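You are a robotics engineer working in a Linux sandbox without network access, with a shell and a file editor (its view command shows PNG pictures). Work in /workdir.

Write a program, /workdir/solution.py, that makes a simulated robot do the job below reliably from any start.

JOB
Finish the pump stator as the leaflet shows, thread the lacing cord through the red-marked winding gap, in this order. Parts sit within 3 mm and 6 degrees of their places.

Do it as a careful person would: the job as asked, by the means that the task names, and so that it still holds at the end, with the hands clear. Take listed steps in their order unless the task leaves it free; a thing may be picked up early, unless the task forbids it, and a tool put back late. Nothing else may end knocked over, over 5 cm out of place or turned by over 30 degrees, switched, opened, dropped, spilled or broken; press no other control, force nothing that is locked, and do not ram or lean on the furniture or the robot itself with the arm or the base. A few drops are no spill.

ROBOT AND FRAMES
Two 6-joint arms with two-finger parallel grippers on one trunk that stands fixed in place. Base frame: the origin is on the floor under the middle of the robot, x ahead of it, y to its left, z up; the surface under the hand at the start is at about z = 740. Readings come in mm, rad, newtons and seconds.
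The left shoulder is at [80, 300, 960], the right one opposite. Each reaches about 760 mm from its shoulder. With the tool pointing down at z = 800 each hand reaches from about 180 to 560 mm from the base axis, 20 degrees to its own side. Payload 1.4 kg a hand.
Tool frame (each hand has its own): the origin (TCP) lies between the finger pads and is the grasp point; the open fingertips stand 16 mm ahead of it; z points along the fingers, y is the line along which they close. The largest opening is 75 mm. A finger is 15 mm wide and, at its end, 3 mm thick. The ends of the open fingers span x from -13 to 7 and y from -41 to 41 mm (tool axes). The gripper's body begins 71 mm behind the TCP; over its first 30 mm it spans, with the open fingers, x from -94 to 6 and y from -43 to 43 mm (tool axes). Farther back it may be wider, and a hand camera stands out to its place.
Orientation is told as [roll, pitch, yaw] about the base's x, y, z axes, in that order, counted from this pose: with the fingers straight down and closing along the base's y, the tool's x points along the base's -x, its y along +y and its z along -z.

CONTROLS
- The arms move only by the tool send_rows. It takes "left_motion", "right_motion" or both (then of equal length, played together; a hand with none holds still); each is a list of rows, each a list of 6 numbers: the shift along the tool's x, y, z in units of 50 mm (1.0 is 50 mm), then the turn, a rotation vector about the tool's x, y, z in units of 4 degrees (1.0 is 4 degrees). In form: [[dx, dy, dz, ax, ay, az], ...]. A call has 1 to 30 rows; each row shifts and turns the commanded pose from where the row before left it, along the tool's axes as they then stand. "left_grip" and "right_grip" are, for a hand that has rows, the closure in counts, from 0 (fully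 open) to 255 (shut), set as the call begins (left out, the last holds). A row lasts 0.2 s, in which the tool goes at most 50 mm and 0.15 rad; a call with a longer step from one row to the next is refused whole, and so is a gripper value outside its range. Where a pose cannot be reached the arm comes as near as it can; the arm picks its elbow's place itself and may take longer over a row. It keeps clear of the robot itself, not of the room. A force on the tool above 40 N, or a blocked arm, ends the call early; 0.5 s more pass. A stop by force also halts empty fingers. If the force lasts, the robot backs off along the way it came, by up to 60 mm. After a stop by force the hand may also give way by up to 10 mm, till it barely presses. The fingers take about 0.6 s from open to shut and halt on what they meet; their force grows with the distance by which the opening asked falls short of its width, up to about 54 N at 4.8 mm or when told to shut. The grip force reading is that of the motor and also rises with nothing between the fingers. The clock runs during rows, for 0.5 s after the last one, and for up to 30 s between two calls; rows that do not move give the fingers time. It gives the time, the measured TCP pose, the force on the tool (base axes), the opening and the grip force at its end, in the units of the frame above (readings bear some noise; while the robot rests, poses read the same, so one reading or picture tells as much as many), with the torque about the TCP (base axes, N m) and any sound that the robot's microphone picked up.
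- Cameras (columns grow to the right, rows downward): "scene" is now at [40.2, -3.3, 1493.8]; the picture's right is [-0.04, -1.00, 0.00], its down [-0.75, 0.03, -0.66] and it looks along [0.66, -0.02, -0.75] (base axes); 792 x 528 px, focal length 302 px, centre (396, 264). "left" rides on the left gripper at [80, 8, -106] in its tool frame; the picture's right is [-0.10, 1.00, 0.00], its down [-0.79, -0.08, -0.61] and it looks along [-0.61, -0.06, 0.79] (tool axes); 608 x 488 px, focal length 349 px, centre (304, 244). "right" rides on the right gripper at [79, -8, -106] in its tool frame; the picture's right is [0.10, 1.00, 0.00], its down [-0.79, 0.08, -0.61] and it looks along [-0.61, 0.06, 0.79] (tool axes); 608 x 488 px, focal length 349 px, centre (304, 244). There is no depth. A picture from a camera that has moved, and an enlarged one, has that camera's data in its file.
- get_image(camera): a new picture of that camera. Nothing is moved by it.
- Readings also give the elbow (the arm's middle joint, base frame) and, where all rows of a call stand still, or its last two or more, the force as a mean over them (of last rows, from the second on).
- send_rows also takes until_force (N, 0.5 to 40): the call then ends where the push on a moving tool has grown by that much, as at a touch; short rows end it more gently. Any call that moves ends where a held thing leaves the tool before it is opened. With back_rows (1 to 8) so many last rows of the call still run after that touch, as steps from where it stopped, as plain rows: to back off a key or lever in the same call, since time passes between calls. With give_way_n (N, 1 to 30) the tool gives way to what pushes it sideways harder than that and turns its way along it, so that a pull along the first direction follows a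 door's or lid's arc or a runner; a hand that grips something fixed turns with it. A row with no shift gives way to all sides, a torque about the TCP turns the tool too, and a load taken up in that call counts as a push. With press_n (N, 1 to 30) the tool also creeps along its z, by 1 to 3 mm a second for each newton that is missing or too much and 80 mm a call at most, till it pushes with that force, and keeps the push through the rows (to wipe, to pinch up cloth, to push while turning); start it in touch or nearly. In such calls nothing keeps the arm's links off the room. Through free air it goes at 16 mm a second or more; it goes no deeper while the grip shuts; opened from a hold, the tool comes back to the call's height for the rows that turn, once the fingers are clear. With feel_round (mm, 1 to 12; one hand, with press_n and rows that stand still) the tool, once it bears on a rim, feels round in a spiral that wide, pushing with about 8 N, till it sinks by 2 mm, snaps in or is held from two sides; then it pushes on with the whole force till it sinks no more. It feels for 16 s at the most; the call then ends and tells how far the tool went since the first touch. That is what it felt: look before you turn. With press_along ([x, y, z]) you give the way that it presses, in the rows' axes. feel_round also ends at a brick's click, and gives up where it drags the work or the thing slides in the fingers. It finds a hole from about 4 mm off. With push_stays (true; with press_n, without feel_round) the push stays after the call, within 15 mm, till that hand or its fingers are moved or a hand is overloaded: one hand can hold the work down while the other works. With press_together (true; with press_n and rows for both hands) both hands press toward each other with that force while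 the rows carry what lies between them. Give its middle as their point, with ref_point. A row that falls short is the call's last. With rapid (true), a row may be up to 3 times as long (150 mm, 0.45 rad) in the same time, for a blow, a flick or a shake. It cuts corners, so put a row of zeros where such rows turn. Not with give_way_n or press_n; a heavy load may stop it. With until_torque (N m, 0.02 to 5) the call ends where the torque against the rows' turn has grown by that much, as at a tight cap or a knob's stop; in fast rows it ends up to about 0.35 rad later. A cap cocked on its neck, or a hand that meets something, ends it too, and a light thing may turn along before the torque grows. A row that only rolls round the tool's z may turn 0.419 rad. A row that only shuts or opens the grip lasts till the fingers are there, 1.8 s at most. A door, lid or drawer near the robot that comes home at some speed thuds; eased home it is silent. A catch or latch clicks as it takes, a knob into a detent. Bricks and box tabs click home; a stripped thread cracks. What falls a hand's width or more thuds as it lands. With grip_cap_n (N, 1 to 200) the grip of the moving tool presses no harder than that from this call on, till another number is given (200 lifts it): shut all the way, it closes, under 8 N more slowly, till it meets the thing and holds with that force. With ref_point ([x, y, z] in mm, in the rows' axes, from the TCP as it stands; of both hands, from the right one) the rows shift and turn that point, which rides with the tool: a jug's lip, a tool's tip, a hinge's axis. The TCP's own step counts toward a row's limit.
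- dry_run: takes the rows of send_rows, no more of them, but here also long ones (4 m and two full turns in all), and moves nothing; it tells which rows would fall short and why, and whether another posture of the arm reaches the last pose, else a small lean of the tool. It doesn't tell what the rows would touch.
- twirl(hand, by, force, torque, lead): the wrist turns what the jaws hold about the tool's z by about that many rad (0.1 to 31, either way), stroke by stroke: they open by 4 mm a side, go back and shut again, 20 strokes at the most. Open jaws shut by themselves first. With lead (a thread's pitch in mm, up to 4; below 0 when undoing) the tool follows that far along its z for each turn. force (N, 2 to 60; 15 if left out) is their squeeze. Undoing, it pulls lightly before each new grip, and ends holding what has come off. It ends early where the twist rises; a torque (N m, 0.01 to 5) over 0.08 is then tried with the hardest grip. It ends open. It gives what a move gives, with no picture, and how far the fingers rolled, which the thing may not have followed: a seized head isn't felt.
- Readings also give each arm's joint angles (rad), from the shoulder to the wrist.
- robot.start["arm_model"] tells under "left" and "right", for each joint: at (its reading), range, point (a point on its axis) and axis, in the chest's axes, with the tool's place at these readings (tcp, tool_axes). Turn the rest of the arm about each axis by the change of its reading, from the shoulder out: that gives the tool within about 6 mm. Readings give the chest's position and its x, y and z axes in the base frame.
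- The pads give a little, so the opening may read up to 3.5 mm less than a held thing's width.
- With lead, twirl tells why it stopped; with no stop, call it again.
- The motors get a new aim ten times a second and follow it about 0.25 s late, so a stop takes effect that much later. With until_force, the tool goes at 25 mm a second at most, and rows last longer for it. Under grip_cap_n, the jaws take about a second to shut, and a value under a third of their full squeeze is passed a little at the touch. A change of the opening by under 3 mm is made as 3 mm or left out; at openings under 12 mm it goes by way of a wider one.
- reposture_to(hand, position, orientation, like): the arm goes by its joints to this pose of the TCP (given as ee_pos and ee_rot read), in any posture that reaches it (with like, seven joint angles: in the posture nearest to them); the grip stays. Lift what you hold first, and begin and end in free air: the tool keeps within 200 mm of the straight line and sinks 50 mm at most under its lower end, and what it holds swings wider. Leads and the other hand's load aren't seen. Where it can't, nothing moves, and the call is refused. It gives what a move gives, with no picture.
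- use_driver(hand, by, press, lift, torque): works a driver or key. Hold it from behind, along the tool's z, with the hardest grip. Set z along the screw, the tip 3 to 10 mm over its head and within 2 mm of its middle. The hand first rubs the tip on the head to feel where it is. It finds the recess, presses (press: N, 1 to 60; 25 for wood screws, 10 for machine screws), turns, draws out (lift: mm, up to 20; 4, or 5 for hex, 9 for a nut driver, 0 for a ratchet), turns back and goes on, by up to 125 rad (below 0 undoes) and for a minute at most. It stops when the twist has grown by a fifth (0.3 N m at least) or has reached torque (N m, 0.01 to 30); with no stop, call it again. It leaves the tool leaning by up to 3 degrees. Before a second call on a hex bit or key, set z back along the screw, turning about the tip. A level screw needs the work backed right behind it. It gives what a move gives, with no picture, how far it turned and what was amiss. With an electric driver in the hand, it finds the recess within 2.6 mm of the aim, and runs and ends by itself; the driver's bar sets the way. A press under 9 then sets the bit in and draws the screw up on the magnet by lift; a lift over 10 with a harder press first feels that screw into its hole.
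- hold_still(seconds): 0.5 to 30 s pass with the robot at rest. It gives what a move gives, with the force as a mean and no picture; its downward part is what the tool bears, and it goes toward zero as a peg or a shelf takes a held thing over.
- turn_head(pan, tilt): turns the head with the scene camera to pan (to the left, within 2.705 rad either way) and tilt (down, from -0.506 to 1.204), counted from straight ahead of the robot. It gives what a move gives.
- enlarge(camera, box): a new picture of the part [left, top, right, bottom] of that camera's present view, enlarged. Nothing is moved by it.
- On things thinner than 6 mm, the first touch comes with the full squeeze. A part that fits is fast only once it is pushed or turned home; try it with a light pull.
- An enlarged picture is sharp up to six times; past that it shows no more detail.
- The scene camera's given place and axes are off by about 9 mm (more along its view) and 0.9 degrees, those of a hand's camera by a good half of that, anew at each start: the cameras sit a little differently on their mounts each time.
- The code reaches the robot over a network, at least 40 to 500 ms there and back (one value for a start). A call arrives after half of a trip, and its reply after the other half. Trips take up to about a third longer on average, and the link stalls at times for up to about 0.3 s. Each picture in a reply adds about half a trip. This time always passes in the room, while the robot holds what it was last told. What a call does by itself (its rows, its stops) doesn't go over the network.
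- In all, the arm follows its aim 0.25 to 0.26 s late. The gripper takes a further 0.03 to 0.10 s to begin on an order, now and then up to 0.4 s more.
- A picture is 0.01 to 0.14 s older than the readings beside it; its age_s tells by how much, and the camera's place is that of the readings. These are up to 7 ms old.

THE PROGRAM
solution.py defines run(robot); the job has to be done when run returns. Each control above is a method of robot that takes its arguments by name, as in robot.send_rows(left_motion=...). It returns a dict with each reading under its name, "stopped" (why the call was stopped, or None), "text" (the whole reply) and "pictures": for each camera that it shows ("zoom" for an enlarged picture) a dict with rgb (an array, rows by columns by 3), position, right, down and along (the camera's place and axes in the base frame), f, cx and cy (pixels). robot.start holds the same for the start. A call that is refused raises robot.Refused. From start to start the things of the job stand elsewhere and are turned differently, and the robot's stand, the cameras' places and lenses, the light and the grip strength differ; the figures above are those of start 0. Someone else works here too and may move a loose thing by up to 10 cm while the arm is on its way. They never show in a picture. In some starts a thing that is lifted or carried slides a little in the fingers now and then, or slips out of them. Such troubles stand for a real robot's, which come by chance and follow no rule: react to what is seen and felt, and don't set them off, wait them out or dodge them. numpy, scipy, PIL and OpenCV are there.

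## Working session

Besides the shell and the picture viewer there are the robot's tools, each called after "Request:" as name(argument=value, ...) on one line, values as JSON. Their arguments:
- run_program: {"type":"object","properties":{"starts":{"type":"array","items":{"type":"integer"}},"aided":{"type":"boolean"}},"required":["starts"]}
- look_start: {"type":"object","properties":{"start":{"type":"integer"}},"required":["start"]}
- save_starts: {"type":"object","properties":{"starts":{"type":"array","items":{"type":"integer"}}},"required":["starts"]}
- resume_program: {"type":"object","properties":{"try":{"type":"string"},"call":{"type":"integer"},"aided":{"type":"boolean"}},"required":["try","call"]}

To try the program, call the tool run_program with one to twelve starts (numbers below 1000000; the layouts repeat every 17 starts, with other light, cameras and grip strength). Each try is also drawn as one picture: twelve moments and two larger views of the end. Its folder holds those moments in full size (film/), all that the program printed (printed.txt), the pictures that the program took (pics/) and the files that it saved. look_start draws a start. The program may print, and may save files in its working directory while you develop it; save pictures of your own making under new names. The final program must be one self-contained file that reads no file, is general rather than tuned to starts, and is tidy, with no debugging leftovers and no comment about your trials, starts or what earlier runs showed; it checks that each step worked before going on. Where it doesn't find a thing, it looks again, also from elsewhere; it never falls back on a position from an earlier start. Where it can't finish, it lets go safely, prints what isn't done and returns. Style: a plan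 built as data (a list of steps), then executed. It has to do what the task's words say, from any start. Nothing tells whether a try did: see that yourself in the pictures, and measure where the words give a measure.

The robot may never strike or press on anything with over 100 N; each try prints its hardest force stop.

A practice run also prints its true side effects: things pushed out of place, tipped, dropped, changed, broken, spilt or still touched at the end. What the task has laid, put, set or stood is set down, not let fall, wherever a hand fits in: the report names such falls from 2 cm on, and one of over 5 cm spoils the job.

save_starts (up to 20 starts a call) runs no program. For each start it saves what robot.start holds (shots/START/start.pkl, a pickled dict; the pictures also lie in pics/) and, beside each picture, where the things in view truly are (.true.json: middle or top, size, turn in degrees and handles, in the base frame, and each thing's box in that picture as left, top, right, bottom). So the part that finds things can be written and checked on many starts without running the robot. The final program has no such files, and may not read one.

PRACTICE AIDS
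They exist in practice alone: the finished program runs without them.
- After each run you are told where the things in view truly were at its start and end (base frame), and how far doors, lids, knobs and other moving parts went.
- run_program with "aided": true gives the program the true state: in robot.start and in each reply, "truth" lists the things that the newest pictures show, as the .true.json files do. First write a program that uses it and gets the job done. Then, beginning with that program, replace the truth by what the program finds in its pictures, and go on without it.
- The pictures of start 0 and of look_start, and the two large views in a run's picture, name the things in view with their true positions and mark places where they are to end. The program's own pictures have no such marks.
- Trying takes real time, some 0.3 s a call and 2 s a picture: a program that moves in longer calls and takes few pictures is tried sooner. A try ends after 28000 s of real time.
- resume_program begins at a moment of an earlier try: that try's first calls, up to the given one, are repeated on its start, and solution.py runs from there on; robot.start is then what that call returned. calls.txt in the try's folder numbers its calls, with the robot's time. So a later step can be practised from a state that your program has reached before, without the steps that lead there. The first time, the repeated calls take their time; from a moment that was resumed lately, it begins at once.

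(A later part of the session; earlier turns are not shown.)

```bash
cd /workdir/dev; cat grips.py
```

```text
from eyes import *

# ---------------------------------------------------------------- choosing grips


def scarce(margin, ample, weight):
    """The cost of a margin that is less than ample."""
    return weight * max(1 / margin - 1 / ample, 0)


class Hold:
    """A way to hold a part: the tool's pose in the part's frame, and the width between the pads."""

    def __init__(self, T, width, cost=0.0):
        self.T, self.width, self.cost = T, width, cost


def pinch(height, heading, tilt, bite):
    """The tool's pose with its fingertips bite mm beyond a part's middle line at this height."""
    return shift(Z * height) @ tool_axes(heading, tilt) @ shift(Z * (bite - Gripper.TIP))


def sheet_pinch(side, along, tilt, dip=7.0):
    """Pads on a separator's faces, coming from one side, their lowest corner dip mm under its top edge."""
    slope = np.tan(np.radians(tilt))
    behind, ahead = min(17 - along, dip * slope), min(17 + along, dip / slope, 12 * np.cos(np.radians(tilt)))
    middle = along + (behind - ahead) / 2
    chord = shift(-X * Separator.RADIUS) @ station(side * np.degrees(middle / Separator.RADIUS), Separator.RADIUS)
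    corner = shift(0, side * (along - middle), Separator.LENGTH - dip)
    return chord @ corner @ tool_axes(-90 * side, tilt) @ shift(-Gripper.FRONT, 0, -Gripper.TIP)


def level_pinch(kind, roll, along, tilt, dip, heading=0):
    """A hold on the sides of a lying part, the pads' lowest corner ahead of its middle and under its top by these mm."""
    height, width = np.roll(kind.HALF, roll // 90)
    tool = shift(along, 0, height - dip) @ tool_axes(heading, tilt) @ shift(-Gripper.FRONT, 0, -Gripper.TIP)
    return Hold(inv(kind.lying(roll)) @ tool, 2 * width, 10 / dip)


@functools.lru_cache(None)
def holds_for(kind):
    if kind is Wedge:
        holds = [Hold(pinch(59, 0, tilt, 5), 9, abs(tilt - 53) / 4) for tilt in (20, 35, 44, 47, 50, 53, 56, 59, 62, 65, 80)]
        holds += [Hold(pinch(31, 0, tilt, 5), 9, 2) for tilt in (70, 90, 110)]
        holds += [Hold(pinch(height, 0, 90, 1.2), 9, 8) for height in (31, 50)]
    elif kind is Separator:
        holds = [Hold(sheet_pinch(side, along, tilt), 1, abs(tilt - 45) / 8 + abs(along) / 10)
                 for side in (-1, 1) for along in (-12, -4, 4, 11) for tilt in (26, 34, 42, 50, 58, 64, 70, 74, 78)]
    elif kind is Bodkin:
        holds = [level_pinch(kind, roll, -26, tilt, dip) for roll, dips in ((0, (2.4, 3.5, 5)), (90, (3.2, 4.2)))
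                 for dip in dips for tilt in (20, 26, 32, 38, 44, 50, 56)]
        holds += [level_pinch(kind, roll, along, tilt, dip, heading) for roll, dip in ((0, 2.4), (90, 4))
                  for along in (0, 16) for tilt in (0, 30) for heading in (0, 180)]
    else:
        holds = [Hold(pinch(41, 0, tilt, 5), 7.6, abs(tilt - 50) / 6) for tilt in range(35, 72, 5)]
        holds += [Hold(pinch(height, 0, 90, 3.5), 7.6, 8) for height in (8, 37)]
    return [Hold(S @ hold.T, hold.width, hold.cost) for S in kind.symmetries() for hold in holds]


class Seat:
    """Where a part belongs. Lifts are counted from its pose T along out, the way by which it comes in.

    It enters at STROKE, aimed within PLAY; ENTRY deeper it is within ASTRAY of the middle, unless it has gone past.
    It is let go between LEAST and DROP, and the hand goes back by RETREAT. FORCE tells that it bears on something.
    ways are the poses, with their costs, in which it may be brought; rests are those in which it may then be found.
    """

    ENTRY, ASTRAY, FORCE, RETREAT, LOOSE = 8, 3.0, 3.5, 40, spread(0.8, 2)
    out, part, arm = Z, None, None

    def over(self, way, lift):
        return shift(self.out * lift) @ way

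    def offset(self, T):
        """The lift of this pose, and how far its middle line misses the mouth's middle."""
        lift = (T[:3, 3] - self.T[:3, 3]) @ self.out
        miss = apply(T, Z * max(self.STROKE - lift, 0)) - self.T[:3, 3]
        return lift, miss - miss @ self.out * self.out


class Slot(Seat):
    kind, STROKE, LEAST, DROP, PLAY = Wedge, Wedge.LENGTH - Stator.WEDGE_REST, 27, 36, 1.0

    def __init__(self, angle):
        self.name, self.T = f"slot wedge at {angle:g} degrees", station(angle, Stator.SLOT, -self.STROKE)
        self.ways = [(self.T, 0)]
        self.rests = [self.over(self.T, lift) for lift in range(0, 50, 4)]


class Pocket(Seat):
    kind, STROKE, LEAST, DROP, PLAY = Separator, Stator.RING[3] - Stator.GROOVE_FLOOR, 0, 9, 1.0

    def __init__(self, angle):
        self.name, self.T = f"phase separator at {angle:g} degrees", station(angle, Stator.GROOVE, Stator.GROOVE_FLOOR)
        self.ways = [(self.T @ turn(Y, lean), lean / 2) for lean in range(0, 25, 4)]
        self.rests = [self.T @ shift(X * foot * Stator.GROOVE_PLAY) @ turn(Y, lean)
                      for foot, lean in ((0, 0), (-1, 0), (1, 0), (-1, 5), (-1, 10), (1, -5), (1, -10))]


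class Lead(Seat):
    STROKE, LEAST, DROP, PLAY = Stator.LEAD_TOP - Stator.COLLAR_TOP, 3, 18, 0.7

    def __init__(self, kind):
        self.name, self.kind = f"{kind.NAME} on its lead", kind
        self.T = station(Stator.LEADS[kind.COLOUR], Stator.LEAD, Stator.COLLAR_TOP)
        self.ways = [(self.T @ turn(Z, angle), 0) for angle in range(0, 360, 15)]
        self.rests = [self.over(self.T, lift) for lift in range(0, 30, 3)]


class Gap(Seat):
    """The bodkin's place in the marked gap, with its eye at the stack's rim."""

    kind, STROKE, LEAST, DROP, PLAY = Bodkin, Bodkin.LENGTH, 6, 18, 1.5
    ASTRAY, FORCE, RETREAT, LOOSE = 3.5, 7, 17, np.r_[2.5, 2.5, 0.4, np.radians([0.5, 0.5, 4])]

    def __init__(self):
        self.name, self.out = "bodkin in the marked gap", station(Stator.GAP)[:3, 0]
        self.T = station(Stator.GAP, Stator.OUTSIDE - Bodkin.LENGTH, 6.5) @ turn(Y, 90)
        self.ways = [(self.T @ turn(Z, roll), 0) for roll in range(0, 360, 90)]
        neck = shift(self.out * Stator.SLOT)
        self.rests = [neck @ turn(Z, yaw) @ inv(neck) @ shift(-Z * drop) @ self.over(self.T, lift) @ turn(Z, roll)
                      for lift in range(-4, 27, 3) for roll, drop in ((0, 5), (90, 4), (180, 5)) for yaw in (0, -4.5, 4.5)]


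# The (arm, hold) pairs in turn, the pose that the last one leads to, the lift at which it lets go,
# and the part to begin with at its pose.
Chain = collections.namedtuple("Chain", "links way lift part start", defaults=(None, None, None))


class Planner(Eyes):
    """Finds a chain of holds, from hand to hand if need be, that takes a part into its seat."""

    GAPE, BACK_OFF, HOVER, APPROACH = 13.0, 35.0, 11.0, 40.0
    HANDOVER = 25.0

    def __init__(self, robot):
        super().__init__(robot)
        self.stances, self.meetings, self.finger_gaps = {}, {}, {}

    def room_at(self, arm, T, opening, part):
        return self.clearance(arm, arm.joints_for(T), opening, (part,), False)

    def delivery_cost(self, arm, hold, seat, way, part):
        """The cost of leading a part to this pose with this hold, and the lift at which to let it go."""
        mouth = seat.over(way, seat.STROKE)
        gap = self.room_at(arm, seat.over(way, seat.DROP) @ hold.T, hold.width + 3, part)
        for lift in (0, self.HOVER) if gap > 0.3 else ():
            gap = min(gap, self.room_at(arm, seat.over(mouth, lift) @ hold.T, hold.width, part))
        unseen = hidden(mouth[None, :3, 3] + seat.out * 2, (mouth @ hold.T @ arm.mount)[:3, 3], self.stator.solid).any()
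        options = [(np.inf, None)]
        for lift in np.arange(seat.DROP, seat.LEAST - 0.1, -3.0):
            T = seat.over(way, lift) @ hold.T
            gap = min(gap, self.room_at(arm, T, hold.width + 3, part)) if gap > 0.3 else gap
            if gap <= 0.3 or arm.spare(T) < 4:
                break
            options.append((8 * unseen + (lift - seat.LEAST) / 2 + scarce(gap, 3.8, 16), lift))
        return min(options, key=lambda option: option[0])

    def pick_poses(self, tool):
        return np.array([tool, tool @ shift(-Z * self.BACK_OFF), shift(Z * 45) @ tool])

    def pick_cost(self, arm, T, hold, part):
        gap = self.room_at(arm, T @ hold.T, hold.width, part)
        for tool in self.pick_poses(T @ hold.T)[:2] if gap > 0 else ():
            gap = min(gap, self.room_at(arm, tool, hold.width + self.GAPE, part))
        return scarce(gap + 0.5, 6, 6) if gap > 0 else np.inf

    def handover_cost(self, giver, given, taken):
        gap = self.finger_gap(giver, given, giver.partner, taken)
        return scarce(gap, 12, 50) if gap > 3 and self.meeting(giver, given, taken) is not None else np.inf

    def finger_gap(self, giver, given, taker, taken):
        """The least gap between two hands that hold the same part, or come to it or leave it."""
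        key = giver.name, given.T.tobytes(), taken.T.tobytes()
        if key not in self.finger_gaps:
            gaps = []
            for first, one, second, other in ((giver, given, taker, taken), (taker, taken, giver, given)):
                for back, gape in ((0, 0), (0, self.GAPE), (self.BACK_OFF / 2, self.GAPE)):
                    if min(gaps, default=1) > 0:
                        balls = first.gripper.balls(one.width + gape)[::2]
                        points = apply(inv(other.T) @ one.T @ shift(-Z * back), balls[:, :3])
                        gaps.append((second.gripper.distance(points, other.width) - balls[:, 3]).min())
            self.finger_gaps[key] = min(gaps)
        return self.finger_gaps[key]

    def meeting(self, giver, given, taken):
        """A pose of the giver's tool, low over the bench's free middle, at which the other hand can take over."""
        key = giver.name, given.T.tobytes(), taken.T.tobytes()
        if key not in self.meetings:
            self.meetings[key] = self.find_meeting(giver, given, giver.partner, taken)
        return self.meetings[key]

    def find_meeting(self, giver, given, taker, taken):
        if giver.name not in self.stances:
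            middle = (giver.linkage.root[:3, 3] + taker.linkage.root[:3, 3]) / 2
            tools = np.tile(HERE, (40000, 1, 1))
            tools[:, :3, :3] = Rotation.from_quat(self.chance.normal(size=(len(tools), 4))).as_matrix()
            tools[:, :3, 3] = self.chance.uniform((-230, middle[1] - 70, 10), (-130, middle[1] + 70, 150), (len(tools), 3))
            self.stances[giver.name] = tools[np.minimum(giver.spare(tools), giver.spare(tools @ shift(-Z * self.BACK_OFF))) > 20]
        tools = self.stances[giver.name]
        others = tools @ inv(given.T) @ taken.T
        spares = np.min([giver.spare(tools), taker.spare(others), taker.spare(others @ shift(-Z * self.BACK_OFF))], 0)
        merits = np.minimum(spares, 45) - tools[:, 2, 3] / 8
        openings = given.width + self.GAPE, taken.width + self.GAPE
        for k in [k for k in np.argsort(-merits)[:25] if spares[k] > 14]:
            own, other = giver.joints_for(tools[k]), taker.joints_for(others[k])
            if (min(self.clearance(arm, joints, 25, carrying=False) for arm, joints in ((giver, own), (taker, other))) > 25
                    and self.elbow_room(giver, own, other, openings) > 1):
                return tools[k]
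        return None

    def chain(self, seat, parts, holder=None):
        """The cheapest chain into the seat, searched backward; costly checks wait till their turn comes."""
        holds = {arm: holds_for(seat.kind) + [arm.hold] * (arm is holder) for arm in self.arms}
        queue, order, settled = [], itertools.count(), set()

        def offer(cost, chain, check=None):
            if cost < np.inf:
                heapq.heappush(queue, (cost, next(order), chain, check))

        ways = np.array([way for way, _ in seat.ways])
        for arm in self.arms:
            for hold in holds[arm]:
                spares = np.min([arm.spare(seat.over(ways, lift) @ hold.T) for lift in (seat.DROP, seat.STROKE + self.APPROACH)], 0)
                for (way, cost), spare in zip(seat.ways, spares):
                    if spare > 4 and abs((way @ hold.T)[2, 1]) < 0.5:
                        offer(hold.cost + cost + scarce(spare, 45, 60), Chain([(arm, hold)], way), "delivery")
        while queue:
            cost, _, chain, check = heapq.heappop(queue)
            arm, hold = chain.links[0]
            if check == "pick":
                offer(cost + self.pick_cost(arm, chain.start, hold, chain.part), chain)
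            elif chain.part:
                log("chain", cost, [(arm.name, holds[arm].index(hold)) for arm, hold in chain.links], chain.lift)
                return chain
            elif (arm, hold) in settled:
                continue
            elif check == "delivery":
                extra, lift = self.delivery_cost(arm, hold, seat, chain.way, holder and holder.held)
                offer(cost + extra, chain._replace(lift=lift))
            elif check == "handover":
                offer(cost + self.handover_cost(arm, hold, chain.links[1][1]), chain)
            else:
                settled.add((arm, hold))
                if arm is holder and hold is holder.hold:
                    offer(cost, chain._replace(part=holder.held))
                for part in [] if holder else parts:
                    for T in part.twins():
                        spare = arm.spare(self.pick_poses(T @ hold.T)).min()
                        if spare > 6:
                            offer(cost + scarce(spare, 45, 60), chain._replace(part=part, start=T), "pick")
                for before in holds[arm.partner] if len(chain.links) < 4 else ():
                    if before.T[:3, 2] @ hold.T[:3, 2] < 0.2:
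                        offer(cost + self.HANDOVER + before.cost,
                              chain._replace(links=[(arm.partner, before)] + chain.links), "handover")
        return None
```

```bash
cd /workdir/dev; cat hands.py
```

```text
from grips import *

# ---------------------------------------------------------------- taking hold of parts


class Hands(Planner):
    DRIFT = np.diag(spread(0.8, 0.4) ** 2)
    SNUG = np.r_[1.2, 0.4, 1.2, np.radians([1, 2, 1])]
    SLID = np.r_[5, 0.4, 5, np.radians([1.5, 10, 1.5])]

    def settle(self, arm, goal, tolerance, tries=5):
        """Bring the tool to the goal by its readings, but no deeper than what it bears on."""
        moving = arm.glide(goal)
        for _ in range(tries):
            miss = twist_to(arm.tool, goal)[:3]
            log("  settle", miss, arm.force)
            miss[2] *= miss[2] > 0 or arm.force[2] < 3.5
            if not moving or np.linalg.norm(miss * (1, 1, 0.7)) < tolerance:
                break
            moving = arm.glide(shift(0.8 * miss) @ arm.aim)

    def lead(self, arm, carried, goal, way, step, force=3.5, steer=0.6):
        """Advance a pose that rides on the tool along this way to the goal; False if it bears on something first."""
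        lag = max(arm.lag @ way, 0)
        for _ in range(30):
            here = arm.tool @ carried
            miss = twist_to(here, goal)
            ahead = miss[:3] @ way
            log("  lead", ahead, miss[:3] - ahead * way, "lag", arm.lag, arm.force)
            if ahead < 1.2:
                return True
            if -arm.force @ way > force or arm.lag @ way > lag + 12:
                break
            advance = min(ahead, max(ahead / 2, 2.5), step) * way + steer * (miss[:3] - ahead * way)
            turning = steer * miss[3:] * (np.linalg.norm(miss[3:]) > np.radians(1))
            if not arm.glide(nudged(here, np.r_[advance, turning]) @ inv(here) @ arm.aim, pause=2):
                break
        return False

    def exposed(self, part):
        """Points along a part that are not sunk in a rack, the stator or a hand."""
        points = apply(part.T, part.spine(0, part.LENGTH))
        covered = self.solid_for(None, HERE, part)(points)
        return points if covered.all() else points[~covered]

    def look_at(self, arm, part, doubt, tries=1):
        """Find a part in a hand's own picture, as that arm's readings place it."""
        stray = np.sqrt(np.diag(doubt)[:3].max())
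        view = self.screen(self.photo(arm, part.centre, part.LENGTH + 25 + 5 * stray), part)
        fit = locate(part, [view], part.T, doubt, tries)
        log("look", arm.name, part.NAME, fit.share, fit.count, twist_to(part.T, fit.T),
            np.sqrt(np.diag(fit.covariance))[:3] if fit.count else None, view=view, items=[(part, fit.T)])
        if fit.share < 0.45 or fit.count < 15:
            return None
        part.T = fit.T
        return fit

    def lookout(self, arm, part, tool):
        """A posture near this hold from which the part is seen from another side."""
        near = arm.joints_for(tool @ shift(-Z * self.BACK_OFF))
        unwanted = np.array([unit(part.centre - (tool @ arm.mount)[:3, 3]), part.T[:3, 2]])

        def cost(sights, postures):
            return np.abs(postures - near) @ (2, 2, 1, 1, 1, 0.5) + 10 * np.maximum(np.abs(sights @ unwanted.T) - 0.8, 0).sum(1)

        others = [arm.partner.joints] if arm.partner.held else []
        return self.vantage(arm, self.exposed(part), part, cost, (0 if others else 15, 70), (170, 240), others)

    def close_in(self, arm, part, hold, doubt, opening):
        """Steer a hand to just short of its hold on a part, by its own pictures."""
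        before = part.centre
        for tries in (8, 24):
            self.travel(arm, self.lookout(arm, part, part.T @ hold.T), opening)
            fit = self.look_at(arm, part, np.diag(doubt ** 2), tries)
            if fit:
                break
        else:
            raise Lost(part)
        if part.racked and not arm.partner.held:
            self.move_racks(before, part.centre - before, part)
        self.travel(arm, arm.joints_for(part.T @ hold.T @ shift(-Z * self.BACK_OFF)))
        self.settle(arm, part.T @ hold.T @ shift(-Z * 14), 2.5)
        self.look_at(arm, part, fit.covariance + 2 * self.DRIFT, 3)

    def grasp(self, arm, part, hold, doubt):
        opening = hold.width + self.GAPE
        self.close_in(arm, part, hold, doubt, opening)
        self.settle(arm, part.T @ hold.T, 1.2)
        astray = twist_to(HERE, inv(part.T @ hold.T) @ arm.tool)
        arm.rest(5, opening=0)
        log("closed", arm.opening, astray, arm.force)
        if not -3.5 < arm.opening - hold.width < 2 or arm.opening < min(hold.width - 2, 0.7):
            self.back_off(arm, opening)
            raise Trouble(f"the fingers missed the {part.NAME}")
        arm.keep(part, Hold(hold.T @ nudged(HERE, astray * (1, 0, 1, 0, 1, 0)), hold.width))

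    def back_off(self, arm, opening):
        arm.held = None
        arm.rest(4, opening=opening)
        arm.glide(arm.aim @ shift(-Z * (self.BACK_OFF + 10)))

    def move_racks(self, place, way, without):
        """Where one part of a rack proves to stand elsewhere, so does the rest of that rack."""
        way = way * (1, 1, 0)
        self.racks = [(middle + way * (np.linalg.norm(middle - place) < 200), half) for middle, half in self.racks]
        for part in self.standing([without]):
            if not part.seated and np.linalg.norm(part.centre - place) < 200:
                part.T = shift(way) @ part.T

    def slack(self, arm, doubt):
        """The covariance of the held part's pose for this doubt in the tool's frame."""
        lever = leverage(arm.tool, (arm.tool @ arm.in_hand)[:3, 3])
        return lever @ np.diag(doubt ** 2) @ lever.T

    def fit_held(self, arm, view):
        """Find the held part in its own hand's picture. Gives the covariance of its pose in the fingers."""
        part, prior = arm.held, arm.tool @ inv(arm.hold.T)
        self.screen(view, part)
        fit = refine(part, [view], arm.tool @ arm.in_hand, self.slack(arm, self.SNUG), (8, 5, 3, 2), prior)
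        if fit.share < 0.7:
            other = locate(part, [view], prior, self.slack(arm, self.SLID), 8, 2)
            log("  wide", other.share, other.count, twist_to(HERE, inv(prior) @ other.T))
            if other.share > max(fit.share + 0.25, 0.6) and other.count > 15:
                log("SLID")
                fit, arm.hold = other, Hold(inv(other.T) @ arm.tool, arm.hold.width)
        log("held", part.NAME, fit.share, fit.count, twist_to(HERE, inv(prior) @ fit.T), view=view, items=[(part, fit.T)])
        if fit.share < 0.3 and arm.opening < 0.7:
            raise Lost(part)
        if fit.share >= 0.3:
            arm.in_hand = inv(arm.tool) @ fit.T
        part.T = arm.tool @ arm.in_hand
        return fit.covariance if fit.share >= 0.3 else self.slack(arm, self.SNUG)

    def inspect(self, arm):
        part = arm.held
        part.T = arm.tool @ arm.in_hand
        self.fit_held(arm, self.photo(arm, part.centre, part.LENGTH + 40))

    def pick(self, chain):
        (arm, hold), part = chain.links[0], chain.part
        part.T = chain.start
        self.grasp(arm, part, hold, np.r_[7, 7, 2.5, np.radians([2, 2, 2])] if part.racked else spread(3.5, 2))
        part.seated = False
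        arm.glide(shift(Z * 40) @ arm.aim, 6)
        self.inspect(arm)

    def hand_over(self, chain):
        (giver, given), (taker, taken) = chain.links[:2]
        part = giver.held
        self.travel(giver, giver.joints_for(self.meeting(giver, given, taken)))
        self.inspect(giver)
        if giver.hold is given:
            checkpoint(self, "meeting")
            self.grasp(taker, part, taken, spread(4, 2))
            self.back_off(giver, given.width + self.GAPE)
            self.inspect(taker)

    def sight_rests(self, view):
        """Set a hand camera's picture right by the bodkin's rests, if it shows them."""
        origin = shift(self.racks[-2][0])
        rests = Rests([(middle - origin[:3, 3], half) for middle, half in self.racks[-3:]])
        view.screens = [lambda points: np.any([(np.abs(points - middle) < half - 0.3).all(1) for middle, half in self.racks], 0)]
        fit = locate(rests, [view], origin, np.r_[4, 4, 3, np.radians([0.5, 0.5, 1])], 8)
        log("rests", fit.share, fit.count, twist_to(origin, fit.T), view=view, items=[(rests, fit.T)])
        if fit.share > 0.45 and fit.count > 40:
            view.T = origin @ inv(fit.T) @ view.T

    def hovering(self, part, T):
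        """The gap between a part at this pose and what it would rest on."""
        return self.gap(np.insert(apply(T, part.spots), 3, 0, 1), [part])

    def refit_lying(self, part, view, T, camera, doubt):
        """Fit a lying part, which another camera saw at T, trying all resting poses that look the same from there."""
        centre, axis = apply(T, part.middle), T[:3, 2]
        sight = unit(centre - camera[:3, 3])
        hinge = unit(np.cross(sight, axis))
        poses = [shift(centre + sight * depth) @ headed(turn(hinge, angle)[:3, :3] @ axis) @ inv(headed(axis)) @ shift(-centre) @ T
                 for depth in np.arange(-15, 16, 3.0) for angle in range(-32, 33, 4)]
        covariance = np.diag(doubt ** 2)
        covariance[:3, :3] += np.outer(sight, sight) * 6 ** 2
        covariance[3:, 3:] += np.outer(hinge, hinge) * np.radians(10) ** 2
        lever = leverage(shift(centre), T[:3, 3])
        resting = [each for each in poses if abs(self.hovering(part, each)) < 1.9]
        return best_fit(part, [view], resting, 2.5 * doubt[0], T, lever @ covariance @ lever.T)

    def weigh(self, part, view, guesses, camera, doubt):
        """The best of these rated poses, which that camera gave, after a fit to another picture."""
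        fits = [(merit, self.refit_lying(part, view, T, camera, doubt)) for merit, T in guesses]
        rated = [(merit + fit.merit + part.favour(view, fit.T), fit.T) for merit, fit in fits if fit.share > 0.35 and fit.count > 20]
        rated = sorted(rated, key=lambda guess: -guess[0])[:4]
        log("study", [(round(m, 2), round(f.merit, 2), round(f.share, 2), apply(f.T, part.middle).round(1), f.T[2, :3].round(2)) for m, f in fits],
            view=view, items=[(part, rated[0][1])] if rated else [])
        if not rated:
            raise Lost(part)
        return rated

    def study(self, part, camera):
        """Find out from two sides how a lying part lies; that camera has told roughly where."""
        arm = min(self.arms, key=lambda arm: np.linalg.norm(arm.linkage.root[:3, 3] - part.centre))
        guesses, doubt = [(0, part.T @ S) for S in part.LOOKALIKES], spread(3, 3)
        for elevations in ((65, 85), (25, 40)):
            def cost(sights, postures):
                return np.abs(postures - arm.joints).max(1) + 5 * np.abs(sights @ part.T[:3, 2])

            self.travel(arm, self.vantage(arm, self.exposed(part), part, cost, elevations, (170, 240)))
            view = self.photo(arm, part.centre, part.LENGTH + 70)
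            self.sight_rests(view)
            guesses = self.weigh(part, self.screen(view, part), guesses, camera, doubt)
            part.T, camera, doubt = guesses[0][1], view.T, spread(1.2, 1.2)
        for _ in range(3):
            part.T = shift(-Z * np.clip(self.hovering(part, part.T), -1.2, 1.2)) @ part.T

    def find(self, part):
        """Search the bench for a lying part, from where it was last seen."""
        for part.T, camera in itertools.islice(self.sightings(part, part.centre[:2]), 8):
            try:
                self.study(part, camera)
            except Lost:
                continue
            part.lost = part.racked = part.seated = False
            log_truth(part.NAME)
            return
        raise Lost(part)

    def touching(self, arm, tool, way, part, T):
        """Where the shut fingers, coming along this way toward a tool pose, first touch a part that stands at T."""
        balls, tool = arm.gripper.balls(0), shift(-way * 20) @ tool
        for _ in range(12):
            gap = min((part.distance(apply(inv(T) @ tool, balls[:, :3])) - balls[:, 3]).min(),
                      arm.gripper.distance(apply(inv(tool) @ T, part.spots), 0).min())
            if gap < 0.2:
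                break
            tool = shift(way * gap) @ tool
        return tool

    def fingering(self, part, points, way, goal, tilts, onward=(0, 0, 0)):
        """An arm and two poses of its shut fingers: where they touch a part near one of the points, and have pushed it to the goal."""
        tools = []
        for heading, tilt, roll in itertools.product(range(0, 360, 15), tilts, range(-90, 91, 30)):
            axes = tool_axes(heading, tilt) @ turn(Z, roll)
            corners = apply(axes, Gripper.SHUT_TIP)
            leading = corners @ (way - Z / 2)
            tools += [shift(point - corners[leading > leading.max() - 2].mean(0)) @ axes for point in points]
        tools, options = np.array(tools), []
        for arm in self.arms:
            spares = np.min([arm.spare(shift(by) @ tools) for by in (Z * 35 - way * 5, way * 5, onward)], 0)
            for k in self.chance.permutation(np.flatnonzero(spares > 6))[:150]:
                if self.room_at(arm, tools[k], 0, part) > 0.5:
                    first, last = (self.touching(arm, tools[k], way, part, T) for T in (part.T, goal))
                    poses = shift(Z * 35 - way * 5) @ first, shift(-way * 5) @ first, last, shift(onward) @ last
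                    gap = min(self.room_at(arm, T, 0, part) for T in poses)
                    if gap > 0.5:
                        cost = scarce(gap, 5, 16) + scarce(spares[k], 45, 60) + apart(first, tools[k])[0] / 2 + 3 * first[2, 2]
                        options.append((cost, len(options), arm, first, last))
        if not options:
            raise Trouble(f"no finger reaches the {part.NAME}")
        log("fingering", len(options), min(options)[0], min(options)[2].name, min(options)[3][:3, 2], twist_to(*min(options)[3:]))
        return min(options)[2:]

    def drag_out(self, part):
        """Press on a lying part that is hemmed in, and draw it sideways into the open."""
        level = unit(np.cross(Z, part.T[:3, 2]))
        way = 28 * max((level, -level), key=lambda way: sum(
            self.hovering(part, shift(way * distance + Z * (2 + distance / 4)) @ part.T) for distance in range(2, 29, 2)))
        points = apply(part.T, part.spine(part.LENGTH * 0.3, part.LENGTH * 0.7)[::3]) + Z * 2
        arm, tool, _ = self.fingering(part, points, -Z, part.T, (0, 8, 16), way)
        hold = inv(part.T) @ tool
        self.close_in(arm, part, Hold(hold, 0), spread(3.5, 2), 0)
        self.settle(arm, shift(Z * 5) @ part.T @ hold, 1.2)
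        self.lead(arm, HERE, shift(-Z * 7) @ part.T @ hold, -Z, 2.5)
        arm.glide(shift(way) @ arm.aim, 3)
        arm.glide(shift(Z * 45) @ arm.aim, 6)
        part.T, part.lost = shift(way) @ part.T, True
```

```bash
cd /workdir/dev; cat work.py lace.py job.py
```

```text
from hands import *

# ---------------------------------------------------------------- putting parts in


class Fitter(Hands):
    def post(self, arm, tools, points, part):
        """Send the other hand's camera to where it sees these points from the side while the arm's tool takes these poses."""
        watcher = arm.partner
        own = unit(points.mean(0) - (tools[0] @ arm.mount)[:3, 3])

        def cost(sights, postures):
            return np.abs(postures - watcher.joints).max(1) + 10 * np.maximum(np.abs(sights @ own) - 0.5, 0)

        others = [arm.joints_for(tool) for tool in tools]
        try:
            self.travel(watcher, self.vantage(watcher, points, part, cost, (15, 60), (220, 320), others, True))
        except Trouble as trouble:
            log("no post", trouble)
            return
        if not watcher.trimmed:
            self.sight_stator(self.photo(watcher, Z * 25, 200), 12)

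    def watch(self, arm, point, span, part):
        """A picture of a part from an arm's camera that the stator has set right, or None."""
        local = apply(inv(arm.camera), point)
        if not (arm.trimmed and local[2] < 400 and (np.abs(local[:2]) < local[2] * arm.lens[1] / arm.lens[0] / 2).all()):
            return None
        view = self.photo(arm, point, span)
        self.sight_stator(view)
        return self.screen(view, part)

    def measure(self, arm, seat, span=125):
        """Set the held part's pose right by pictures of it with the stator; True if both hands' cameras agree on it."""
        part = arm.held
        part.T = arm.tool @ arm.in_hand
        point = (part.centre + seat.over(seat.T, seat.STROKE)[:3, 3]) / 2
        view = self.photo(arm, point, span)
        placed = self.sight_stator(view, 4 if arm.trimmed else 16)
        held = 4 * self.fit_held(arm, view)
        lever = leverage(HERE, part.T[:3, 3])
        placed = self.DRIFT * (2 if arm.trimmed else 12) if placed is None else 4 * lever @ placed @ lever.T + self.DRIFT / 4
        view = self.watch(arm.partner, point, span, part)
        if not view:
            return False
        fit, slack = locate(part, [view], part.T, placed + held, 3), self.slack(arm, self.SLID)
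        if fit.share < 0.85:
            other = locate(part, [view], part.T, placed + slack, 12)
            log("  wide", fit.share, fit.merit, "->", other.share, other.merit, twist_to(part.T, other.T))
            if other.merit > fit.merit + 0.12:
                fit, held = other, slack
        miss = twist_to(part.T, fit.T)
        log("watched", fit.share, fit.count, miss, view=view, items=[(part, fit.T)])
        if fit.share < 0.5 or fit.count < 12:
            return False
        arm.trim(nudged(part.T, placed @ np.linalg.solve(placed + held, miss)) @ inv(part.T))
        arm.in_hand, part.T = inv(arm.tool) @ fit.T, fit.T
        if (np.array(apart(inv(arm.hold.T), arm.in_hand)) > (3, 5)).any():
            log("SLID by watcher")
            arm.hold = Hold(inv(arm.in_hand), arm.hold.width)
        return True

    def enter(self, arm, seat, chain, strict):
        """Line the held part up with the seat's mouth and lead it in; True if the pictures show it inside."""
        def lead(lift, step):
            self.lead(arm, arm.in_hand, seat.over(chain.way, lift), -seat.out, step, seat.FORCE)

        self.measure(arm, seat)
        lead(seat.STROKE + 4, 3)
        for _ in range(6):
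            self.measure(arm, seat)
            _, miss = seat.offset(arm.held.T)
            log("AT", _ - seat.STROKE, miss)
            if np.linalg.norm(miss) < seat.PLAY:
                break
            arm.glide(shift(-0.8 * miss) @ arm.aim)
        checkpoint(self, "mouth")
        lead(max(seat.STROKE - seat.ENTRY, chain.lift), 3)
        agreed = self.measure(arm, seat)
        lift, miss = seat.offset(arm.held.T)
        log("ENTRY", agreed, lift - seat.STROKE, miss)
        return lift < seat.STROKE - 1.8 and np.linalg.norm(miss) < seat.ASTRAY and (agreed or not strict)

    def insert(self, chain, seat):
        """Put the held part into its seat and let go; False if it has slid so that it needs another hold."""
        arm, hold = chain.links[0]
        part = arm.held
        tools = [seat.over(chain.way, lift) @ hold.T for lift in (seat.STROKE, chain.lift, seat.STROKE + self.APPROACH)]
        self.travel(arm, arm.joints_for(tools[-1]))
        points = np.vstack([apply(seat.over(chain.way, seat.STROKE + 4), part.spine(0, part.LENGTH * 0.6)),
                            apply(seat.T, part.spine(*part.SHOWN))])
        self.post(arm, tools, points, part)
        checkpoint(self, "approach")
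        self.measure(arm, seat, 200)
        for attempt in range(6):
            if arm.hold is not hold:
                return False
            self.lead(arm, arm.in_hand, seat.over(chain.way, seat.STROKE + self.HOVER), -seat.out, 14, 8)
            if self.enter(arm, seat, chain, attempt < 2):
                break
            arm.glide(seat.over(arm.aim, seat.ENTRY + 20), 5)
        else:
            raise Trouble(f"the {part.NAME} would not go in")
        self.lead(arm, arm.in_hand, seat.over(chain.way, chain.lift), -seat.out, 7, seat.FORCE + 2.5, 0.2)
        checkpoint(self, "release")
        self.measure(arm, seat)
        log("RELEASE", seat.offset(part.T))
        arm.let_go(5)
        part.seated, seat.part, seat.arm = True, part, arm
        arm.glide(seat.over(arm.aim, seat.RETREAT), 6)
        return True

    def examine(self, seat):
        """Find how the part has come to rest in its seat, from both hands."""
        part = seat.part
        point = apply(seat.T, Z * np.mean(part.SHOWN))
        views = [view for view in (self.watch(arm, point, 130, part) for arm in self.arms) if view]
        likely = sorted(seat.rests, key=lambda T: -refine(part, views, T, seat.LOOSE, (8, 4)).merit)[:8]
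        fits = [refine(part, views, T, seat.LOOSE, (8, 5, 3, 2)) for T in likely]
        fit = max(fits, key=lambda fit: fit.merit)
        for view in views:
            log("examine", view.arm.name, [round(fit.merit, 2) for fit in fits], view=view, items=[(part, fit.T)])
        log("SEATED", fit.share, fit.count, twist_to(HERE, inv(seat.T) @ fit.T))
        log_truth(part.NAME)
        part.T = fit.T
        return fit

    def nudge(self, seat, more):
        """Push a leaning separator upright with the shut fingertips."""
        part = seat.part
        way = seat.T[:3, 0] * -np.sign(seat.T[:3, 0] @ part.T[:3, 2])
        points = apply(part.T, [part.on_sheet(angle, part.LENGTH - 6) for angle in (-6, 0, 6)])
        goal = shift(way * (Stator.GROOVE_PLAY + 1 + more)) @ seat.T
        arm, first, last = self.fingering(part, points, way, goal, range(0, 80, 8))
        start = shift(-way * 5) @ first
        self.travel(arm, arm.joints_for(shift(Z * 35) @ start), 0)
        self.post(arm, [start, last, shift(Z * 35) @ start], self.exposed(part), part)
        for height in (35, 12, 0):
            self.settle(arm, shift(Z * height) @ start, 2.5 if height else 1.5)
            self.sight_stator(self.photo(arm, part.centre, 160), 12)
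        self.lead(arm, HERE, last, way, 3, 8)
        log("nudged", twist_to(last, arm.tool), view=self.photo(arm.partner, part.centre, 100))
        arm.glide(shift(-way * 6) @ arm.aim, 3)
        arm.glide(shift(Z * 40) @ arm.aim, 6)

    def plan_for(self, seat):
        """The chain for the part in the hand, or for the handiest one; a hemmed-in part is first drawn into the open."""
        holder = next((arm for arm in self.arms if arm.held), None)
        parts = [part for part in self.parts if isinstance(part, seat.kind) and not part.seated]
        for drags in range(3):
            if all(part.lost for part in parts):
                self.find(parts[0])
            chain = self.chain(seat, [part for part in parts if not part.lost], holder)
            if holder or parts[0].racked or drags == 2 or chain and len(chain.links) < 3:
                break
            self.drag_out(parts[0])
        if not chain:
            raise Trouble("no grip takes it there")
        return chain

    def place(self, seat):
        for _ in range(12):
            chain = self.plan_for(seat)
            if not chain.links[0][0].held:
                self.pick(chain)
            elif len(chain.links) > 1:
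                self.hand_over(chain)
            elif self.insert(chain, seat):
                return
        raise Trouble("it keeps sliding in the fingers")
from work import *

# ---------------------------------------------------------------- threading the cord


def bodkin_pose(tail, yaw, pitch):
    """The bodkin with its tail here, turned from the gap's line by yaw and its point raised by pitch."""
    return shift(tail) @ turn(Z, Stator.GAP + yaw) @ turn(Y, 90 + pitch) @ shift(-Z * Bodkin.LENGTH)


class Lacer(Fitter):
    PULL = 22.0
    PUSHER = shift(Gripper.BACK[1][-1], 0, Gripper.TIP) @ inv(tool_axes(0, 54))
    WIDE, NARROW = 18.0, 8.0

    def push_on(self, seat):
        """Close the fingers loosely round the cord, and push the bodkin in by its tail as far as the stack's rim lets them."""
        arm, part = seat.arm, seat.part
        start = shift(part.tail * (1, 1, 0) + 3 * seat.out + Z * 2) @ turn(Z, Stator.GAP + 180) @ inv(self.PUSHER)
        if apart(arm.tool, start)[0] > 25:
            self.travel(arm, arm.joints_for(shift(Z * 20 + seat.out * 12) @ start), 16)
            self.sight_stator(self.photo(arm, part.tail, 150), 12)
        self.settle(arm, start, 1.5)
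        log("pinch", view=self.photo(arm.partner, part.tail, 120))
        arm.rest(4, opening=2.6)
        log("cord", arm.opening)
        goal = station(Stator.GAP, Stator.OUTSIDE - 3.5, 3) @ turn(Z, 180)
        self.lead(arm, self.PUSHER, goal, -seat.out, 4, seat.FORCE, 0.4)
        log("pushed", view=self.photo(arm.partner, part.centre, 120))
        arm.rest(4, opening=12)
        arm.glide(seat.over(arm.aim, 8), 5, 0)
        arm.glide(shift(Z * 35 + seat.out * 12) @ arm.aim, 8, 0)

    def bore_poses(self, seat):
        """The tool's poses in the bore, as near the gap as its fingers get when they are wide and when they are narrow."""
        arm = seat.arm
        for tilt in range(22, 48, 2):
            tools = [station(Stator.GAP, radius, -3) @ tool_axes(180, tilt) @ shift(-Gripper.FRONT, 0, -Gripper.TIP)
                     for radius in range(29, 8, -1)]
            poses = [next((tool for tool in tools if self.room_at(arm, tool, opening, seat.part) > gap), None)
                     for opening, gap in ((self.WIDE, 1.2), (self.NARROW, -1.0))]
            if poses[0] is not None and arm.spare(poses[0]) > 8:
                log("bore", tilt, [apply(T, (7, 0, 16)) @ seat.out for T in poses], arm.spare(poses[0]))
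                return poses
        raise Trouble("the bodkin's point can't be reached")

    def look_over(self, seat, tool):
        """From over the ring, find how far the bodkin still stands out of the gap."""
        arm = seat.arm
        self.travel(arm, arm.joints_for(shift(Z * 55 + seat.out * 40) @ tool), self.WIDE)
        self.sight_stator(self.photo(arm, Z * 15 + seat.out * 25, 170), 12)
        if self.examine(seat).share < 0.45:
            raise Lost(seat.part)
        return seat.offset(seat.part.T)[0]

    def take_point(self, seat, wide, narrow):
        """Grip the bodkin behind its taper, where it stands out into the bore."""
        arm, part = seat.arm, seat.part
        arm.glide(shift(Z * 52 + seat.out * 22) @ wide, pause=0)
        self.settle(arm, shift(Z * 3) @ wide @ shift(-Z * 18), 2.5)
        self.sight_stator(self.photo(arm, Z * 15 + seat.out * 25, 150), 4)
        self.lead(arm, HERE, wide, wide[:3, 2], 4, seat.FORCE)
        arm.rest(3, opening=self.NARROW)
        arm.glide(narrow @ inv(arm.tool) @ arm.aim, 2)
        log("astride", twist_to(narrow, arm.tool), arm.force, view=self.photo(arm, part.centre, 100))
        arm.rest(4, opening=0)
        log("closed", arm.opening, twist_to(narrow, arm.tool), arm.force, view=self.photo(arm, part.centre, 100))
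        if arm.opening < 1.2:
            arm.rest(3, opening=self.NARROW)
            arm.glide(shift(Z * 52 + seat.out * 22) @ wide, 8)
            return False
        part.T = shift(-Z * 5) @ seat.over(seat.T, seat.offset(part.T)[0])
        arm.keep(part, Hold(inv(part.T) @ arm.tool, arm.opening + 1.5))
        return True

    def change_ends(self, seat):
        """Bring the bodkin, let go in the gap, into the fingers by its point."""
        wide, narrow = self.bore_poses(seat)
        edge = apply(narrow, (Gripper.FRONT, 0, Gripper.TIP - 5)) @ seat.out
        for attempt in range(6):
            self.push_on(seat)
            bite = edge - (Stator.OUTSIDE - Bodkin.LENGTH + self.look_over(seat, wide))
            log("bite", bite)
            checkpoint(self, "pushed")
            if bite > 11 - 2 * attempt:
                if self.take_point(seat, wide, narrow):
                    return
                self.look_over(seat, wide)
        raise Trouble("the fingers keep missing the bodkin's point")

    def pull(self, arm, goal):
        if not arm.glide(goal @ inv(arm.in_hand), 4.5, until_force=self.PULL):
            raise Trouble(f"the cord would not run: {arm.stopped}")
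        arm.held.T = arm.tool @ arm.in_hand
        log("pulled", arm.held.tail, arm.force, arm.opening, view=self.photo(None, (arm.held.tail + (-50, -50, 0)) / 2, 260))
        log_truth("bodkin")

    def resting_way(self, arm):
        """The held bodkin's way down to a free spot, on the side away from the separators and past the gap if it can be."""
        out, options = station(Stator.GAP)[:3, 0], []
        for angle, radius, yaw in itertools.product(range(150, 240, 10), range(110, 170, 10), range(-45, 76, 15)):
            tail = station(angle, radius, BENCH + 2)[:3, 3]
            way = np.array([bodkin_pose(tail + Z * height, yaw, pitch) for height, pitch in ((215, 20), (120, 14), (60, 8), (18, 4))])
            if arm.spare(way @ inv(arm.in_hand)).min() > 15:
                options.append((max(tail @ out, 45) + radius + abs(yaw) / 5, len(options), way))
        for _, _, way in sorted(options):
            if all(self.clearance(arm, joints) > 12 for joints in arm.joints_for(way @ inv(arm.in_hand))):
                return way
        raise Trouble("there is no place to lay the bodkin")

    def draw_through(self, seat):
        """Draw the bodkin into the bore, raising its point so that the arm reaches, then up with the cord, and lay it down."""
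        arm, part = seat.arm, seat.part
        ways = [np.array([bodkin_pose(seat.out * radius + Z * height, 0, pitch) for radius, height in ((34, 5), (38, 50), (70, 200))])
                for pitch in (20, 10, 30, 0)]
        for goal in max(ways, key=lambda way: min(arm.spare(way @ inv(arm.in_hand)).min(), 30)):
            self.pull(arm, goal)
        checkpoint(self, "drawn")
        for goal in self.resting_way(arm):
            self.pull(arm, goal)
        self.lead(arm, arm.in_hand, shift(-Z * 26) @ goal, -Z, 3)
        part.T = shift(-Z * 18) @ goal
        self.back_off(arm, 20)
from lace import *

# ---------------------------------------------------------------- the job


class Job(Lacer):
    KIT = {BlueSleeve: 1, YellowSleeve: 1, RedSleeve: 1, Separator: 3, Wedge: 6}
    TRIES = 6

    def find_cameras(self):
        """Raise the arms out of the head's view, and find each hand's camera on its mount."""
        for arm in self.arms:
            found = self.find_mount(arm)
            arm.follow(arm.swing(arm.told, self.parked(arm)))
            for roll in (0, 0.5, -0.5, 1, -1):
                if not found:
                    arm.follow(arm.swing(arm.told, self.parked(arm) + (0, 0, 0, 0, 0, roll)) + [self.parked(arm) + (0, 0, 0, 0, 0, roll)] * 2)
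                    found = self.find_mount(arm)
            if not found:
                raise Trouble(f"the {arm.name} camera can't make out its fingers")

    def face_stator(self):
        if not self.find_stator():
            for pan, tilt in itertools.product((0, 0.35, -0.35), (0.85, 0.65)):
                self.robot.turn_head(pan=pan, tilt=tilt)
                if self.find_stator():
                    return
            raise Trouble("the stator is not to be seen")

    def find_parts(self):
        self.survey(self.KIT)
        bodkin = Bodkin(shift(self.racks[-3][0]) @ Bodkin.lying())
        bodkin.T, _ = next(self.sightings(bodkin, bodkin.centre[:2]), (bodkin.T, None))
        self.parts.append(bodkin)

    def fit(self, seat):
        """Put a part into its seat and see that it sits right."""
        for nudges in range(5):
            if not seat.part:
                self.place(seat)
                checkpoint(self, "placed")
            fit = self.examine(seat)
            if not isinstance(seat, Pocket) or abs(seat.T[:3, 0] @ fit.T[:3, 2]) < 0.07:
                return
            self.nudge(seat, nudges)
        raise Trouble("it won't sit right")

    def find_bodkin(self):
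        self.find(next(part for part in self.parts if isinstance(part, Bodkin)))

    def clear_hands(self):
        for arm in self.arms:
            self.park(arm)

    def recover(self, trouble):
        """Get the hands free after a step has gone wrong."""
        if isinstance(trouble, Lost):
            trouble.part.lost, trouble.part.seated = True, False
            for arm in self.arms:
                if arm.held is trouble.part:
                    arm.held = None
        for arm in self.arms:
            self.withdraw(arm)

    def attempt(self, step):
        """Carry out a step, anew after each trouble; gives the last trouble if it could not be done."""
        trouble = None
        for _ in range(self.TRIES):
            try:
                if trouble:
                    self.recover(trouble)
                return step.action(self, *step.arguments)
            except Trouble as error:
                trouble = error
                log("TROUBLE", trouble, traceback.format_exc(), view=self.photo(None, np.array([-60, -60, -50.0]), 450) if hasattr(self, "head") else None)
                checkpoint(self, "trouble")
        return trouble


Step = collections.namedtuple("Step", "name action arguments", defaults=((),))


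def plan(job):
    gap = Gap()
    seats = [*map(Slot, Stator.OPEN_SLOTS[::-1]), *map(Pocket, Stator.POCKETS), *map(Lead, (RedSleeve, YellowSleeve, BlueSleeve))]
    return [Step("finding the hands' cameras", Job.find_cameras),
            Step("finding the stator", Job.face_stator),
            *(Step(f"measuring the {arm.name} arm", Job.calibrate, (arm,)) for arm in job.arms),
            Step("finding the parts", Job.find_parts),
            *(Step(seat.name, Job.fit, (seat,)) for seat in seats),
            Step("finding the bodkin", Job.find_bodkin),
            Step(gap.name, Job.fit, (gap,)),
            Step("taking the bodkin by its point", Job.change_ends, (gap,)),
            Step("drawing the cord through", Job.draw_through, (gap,)),
            Step("clearing the hands", Job.clear_hands)]


def run(robot):
    job = Job(robot)
    steps = plan(job)
    for index, step in enumerate(steps):
        trouble = job.attempt(step)
        if trouble:
            print(f"Stopped because {trouble}. Not done: {'; '.join(step.name for step in steps[index:])}.")
            return
    print("The stator is finished and the cord is threaded.")
```

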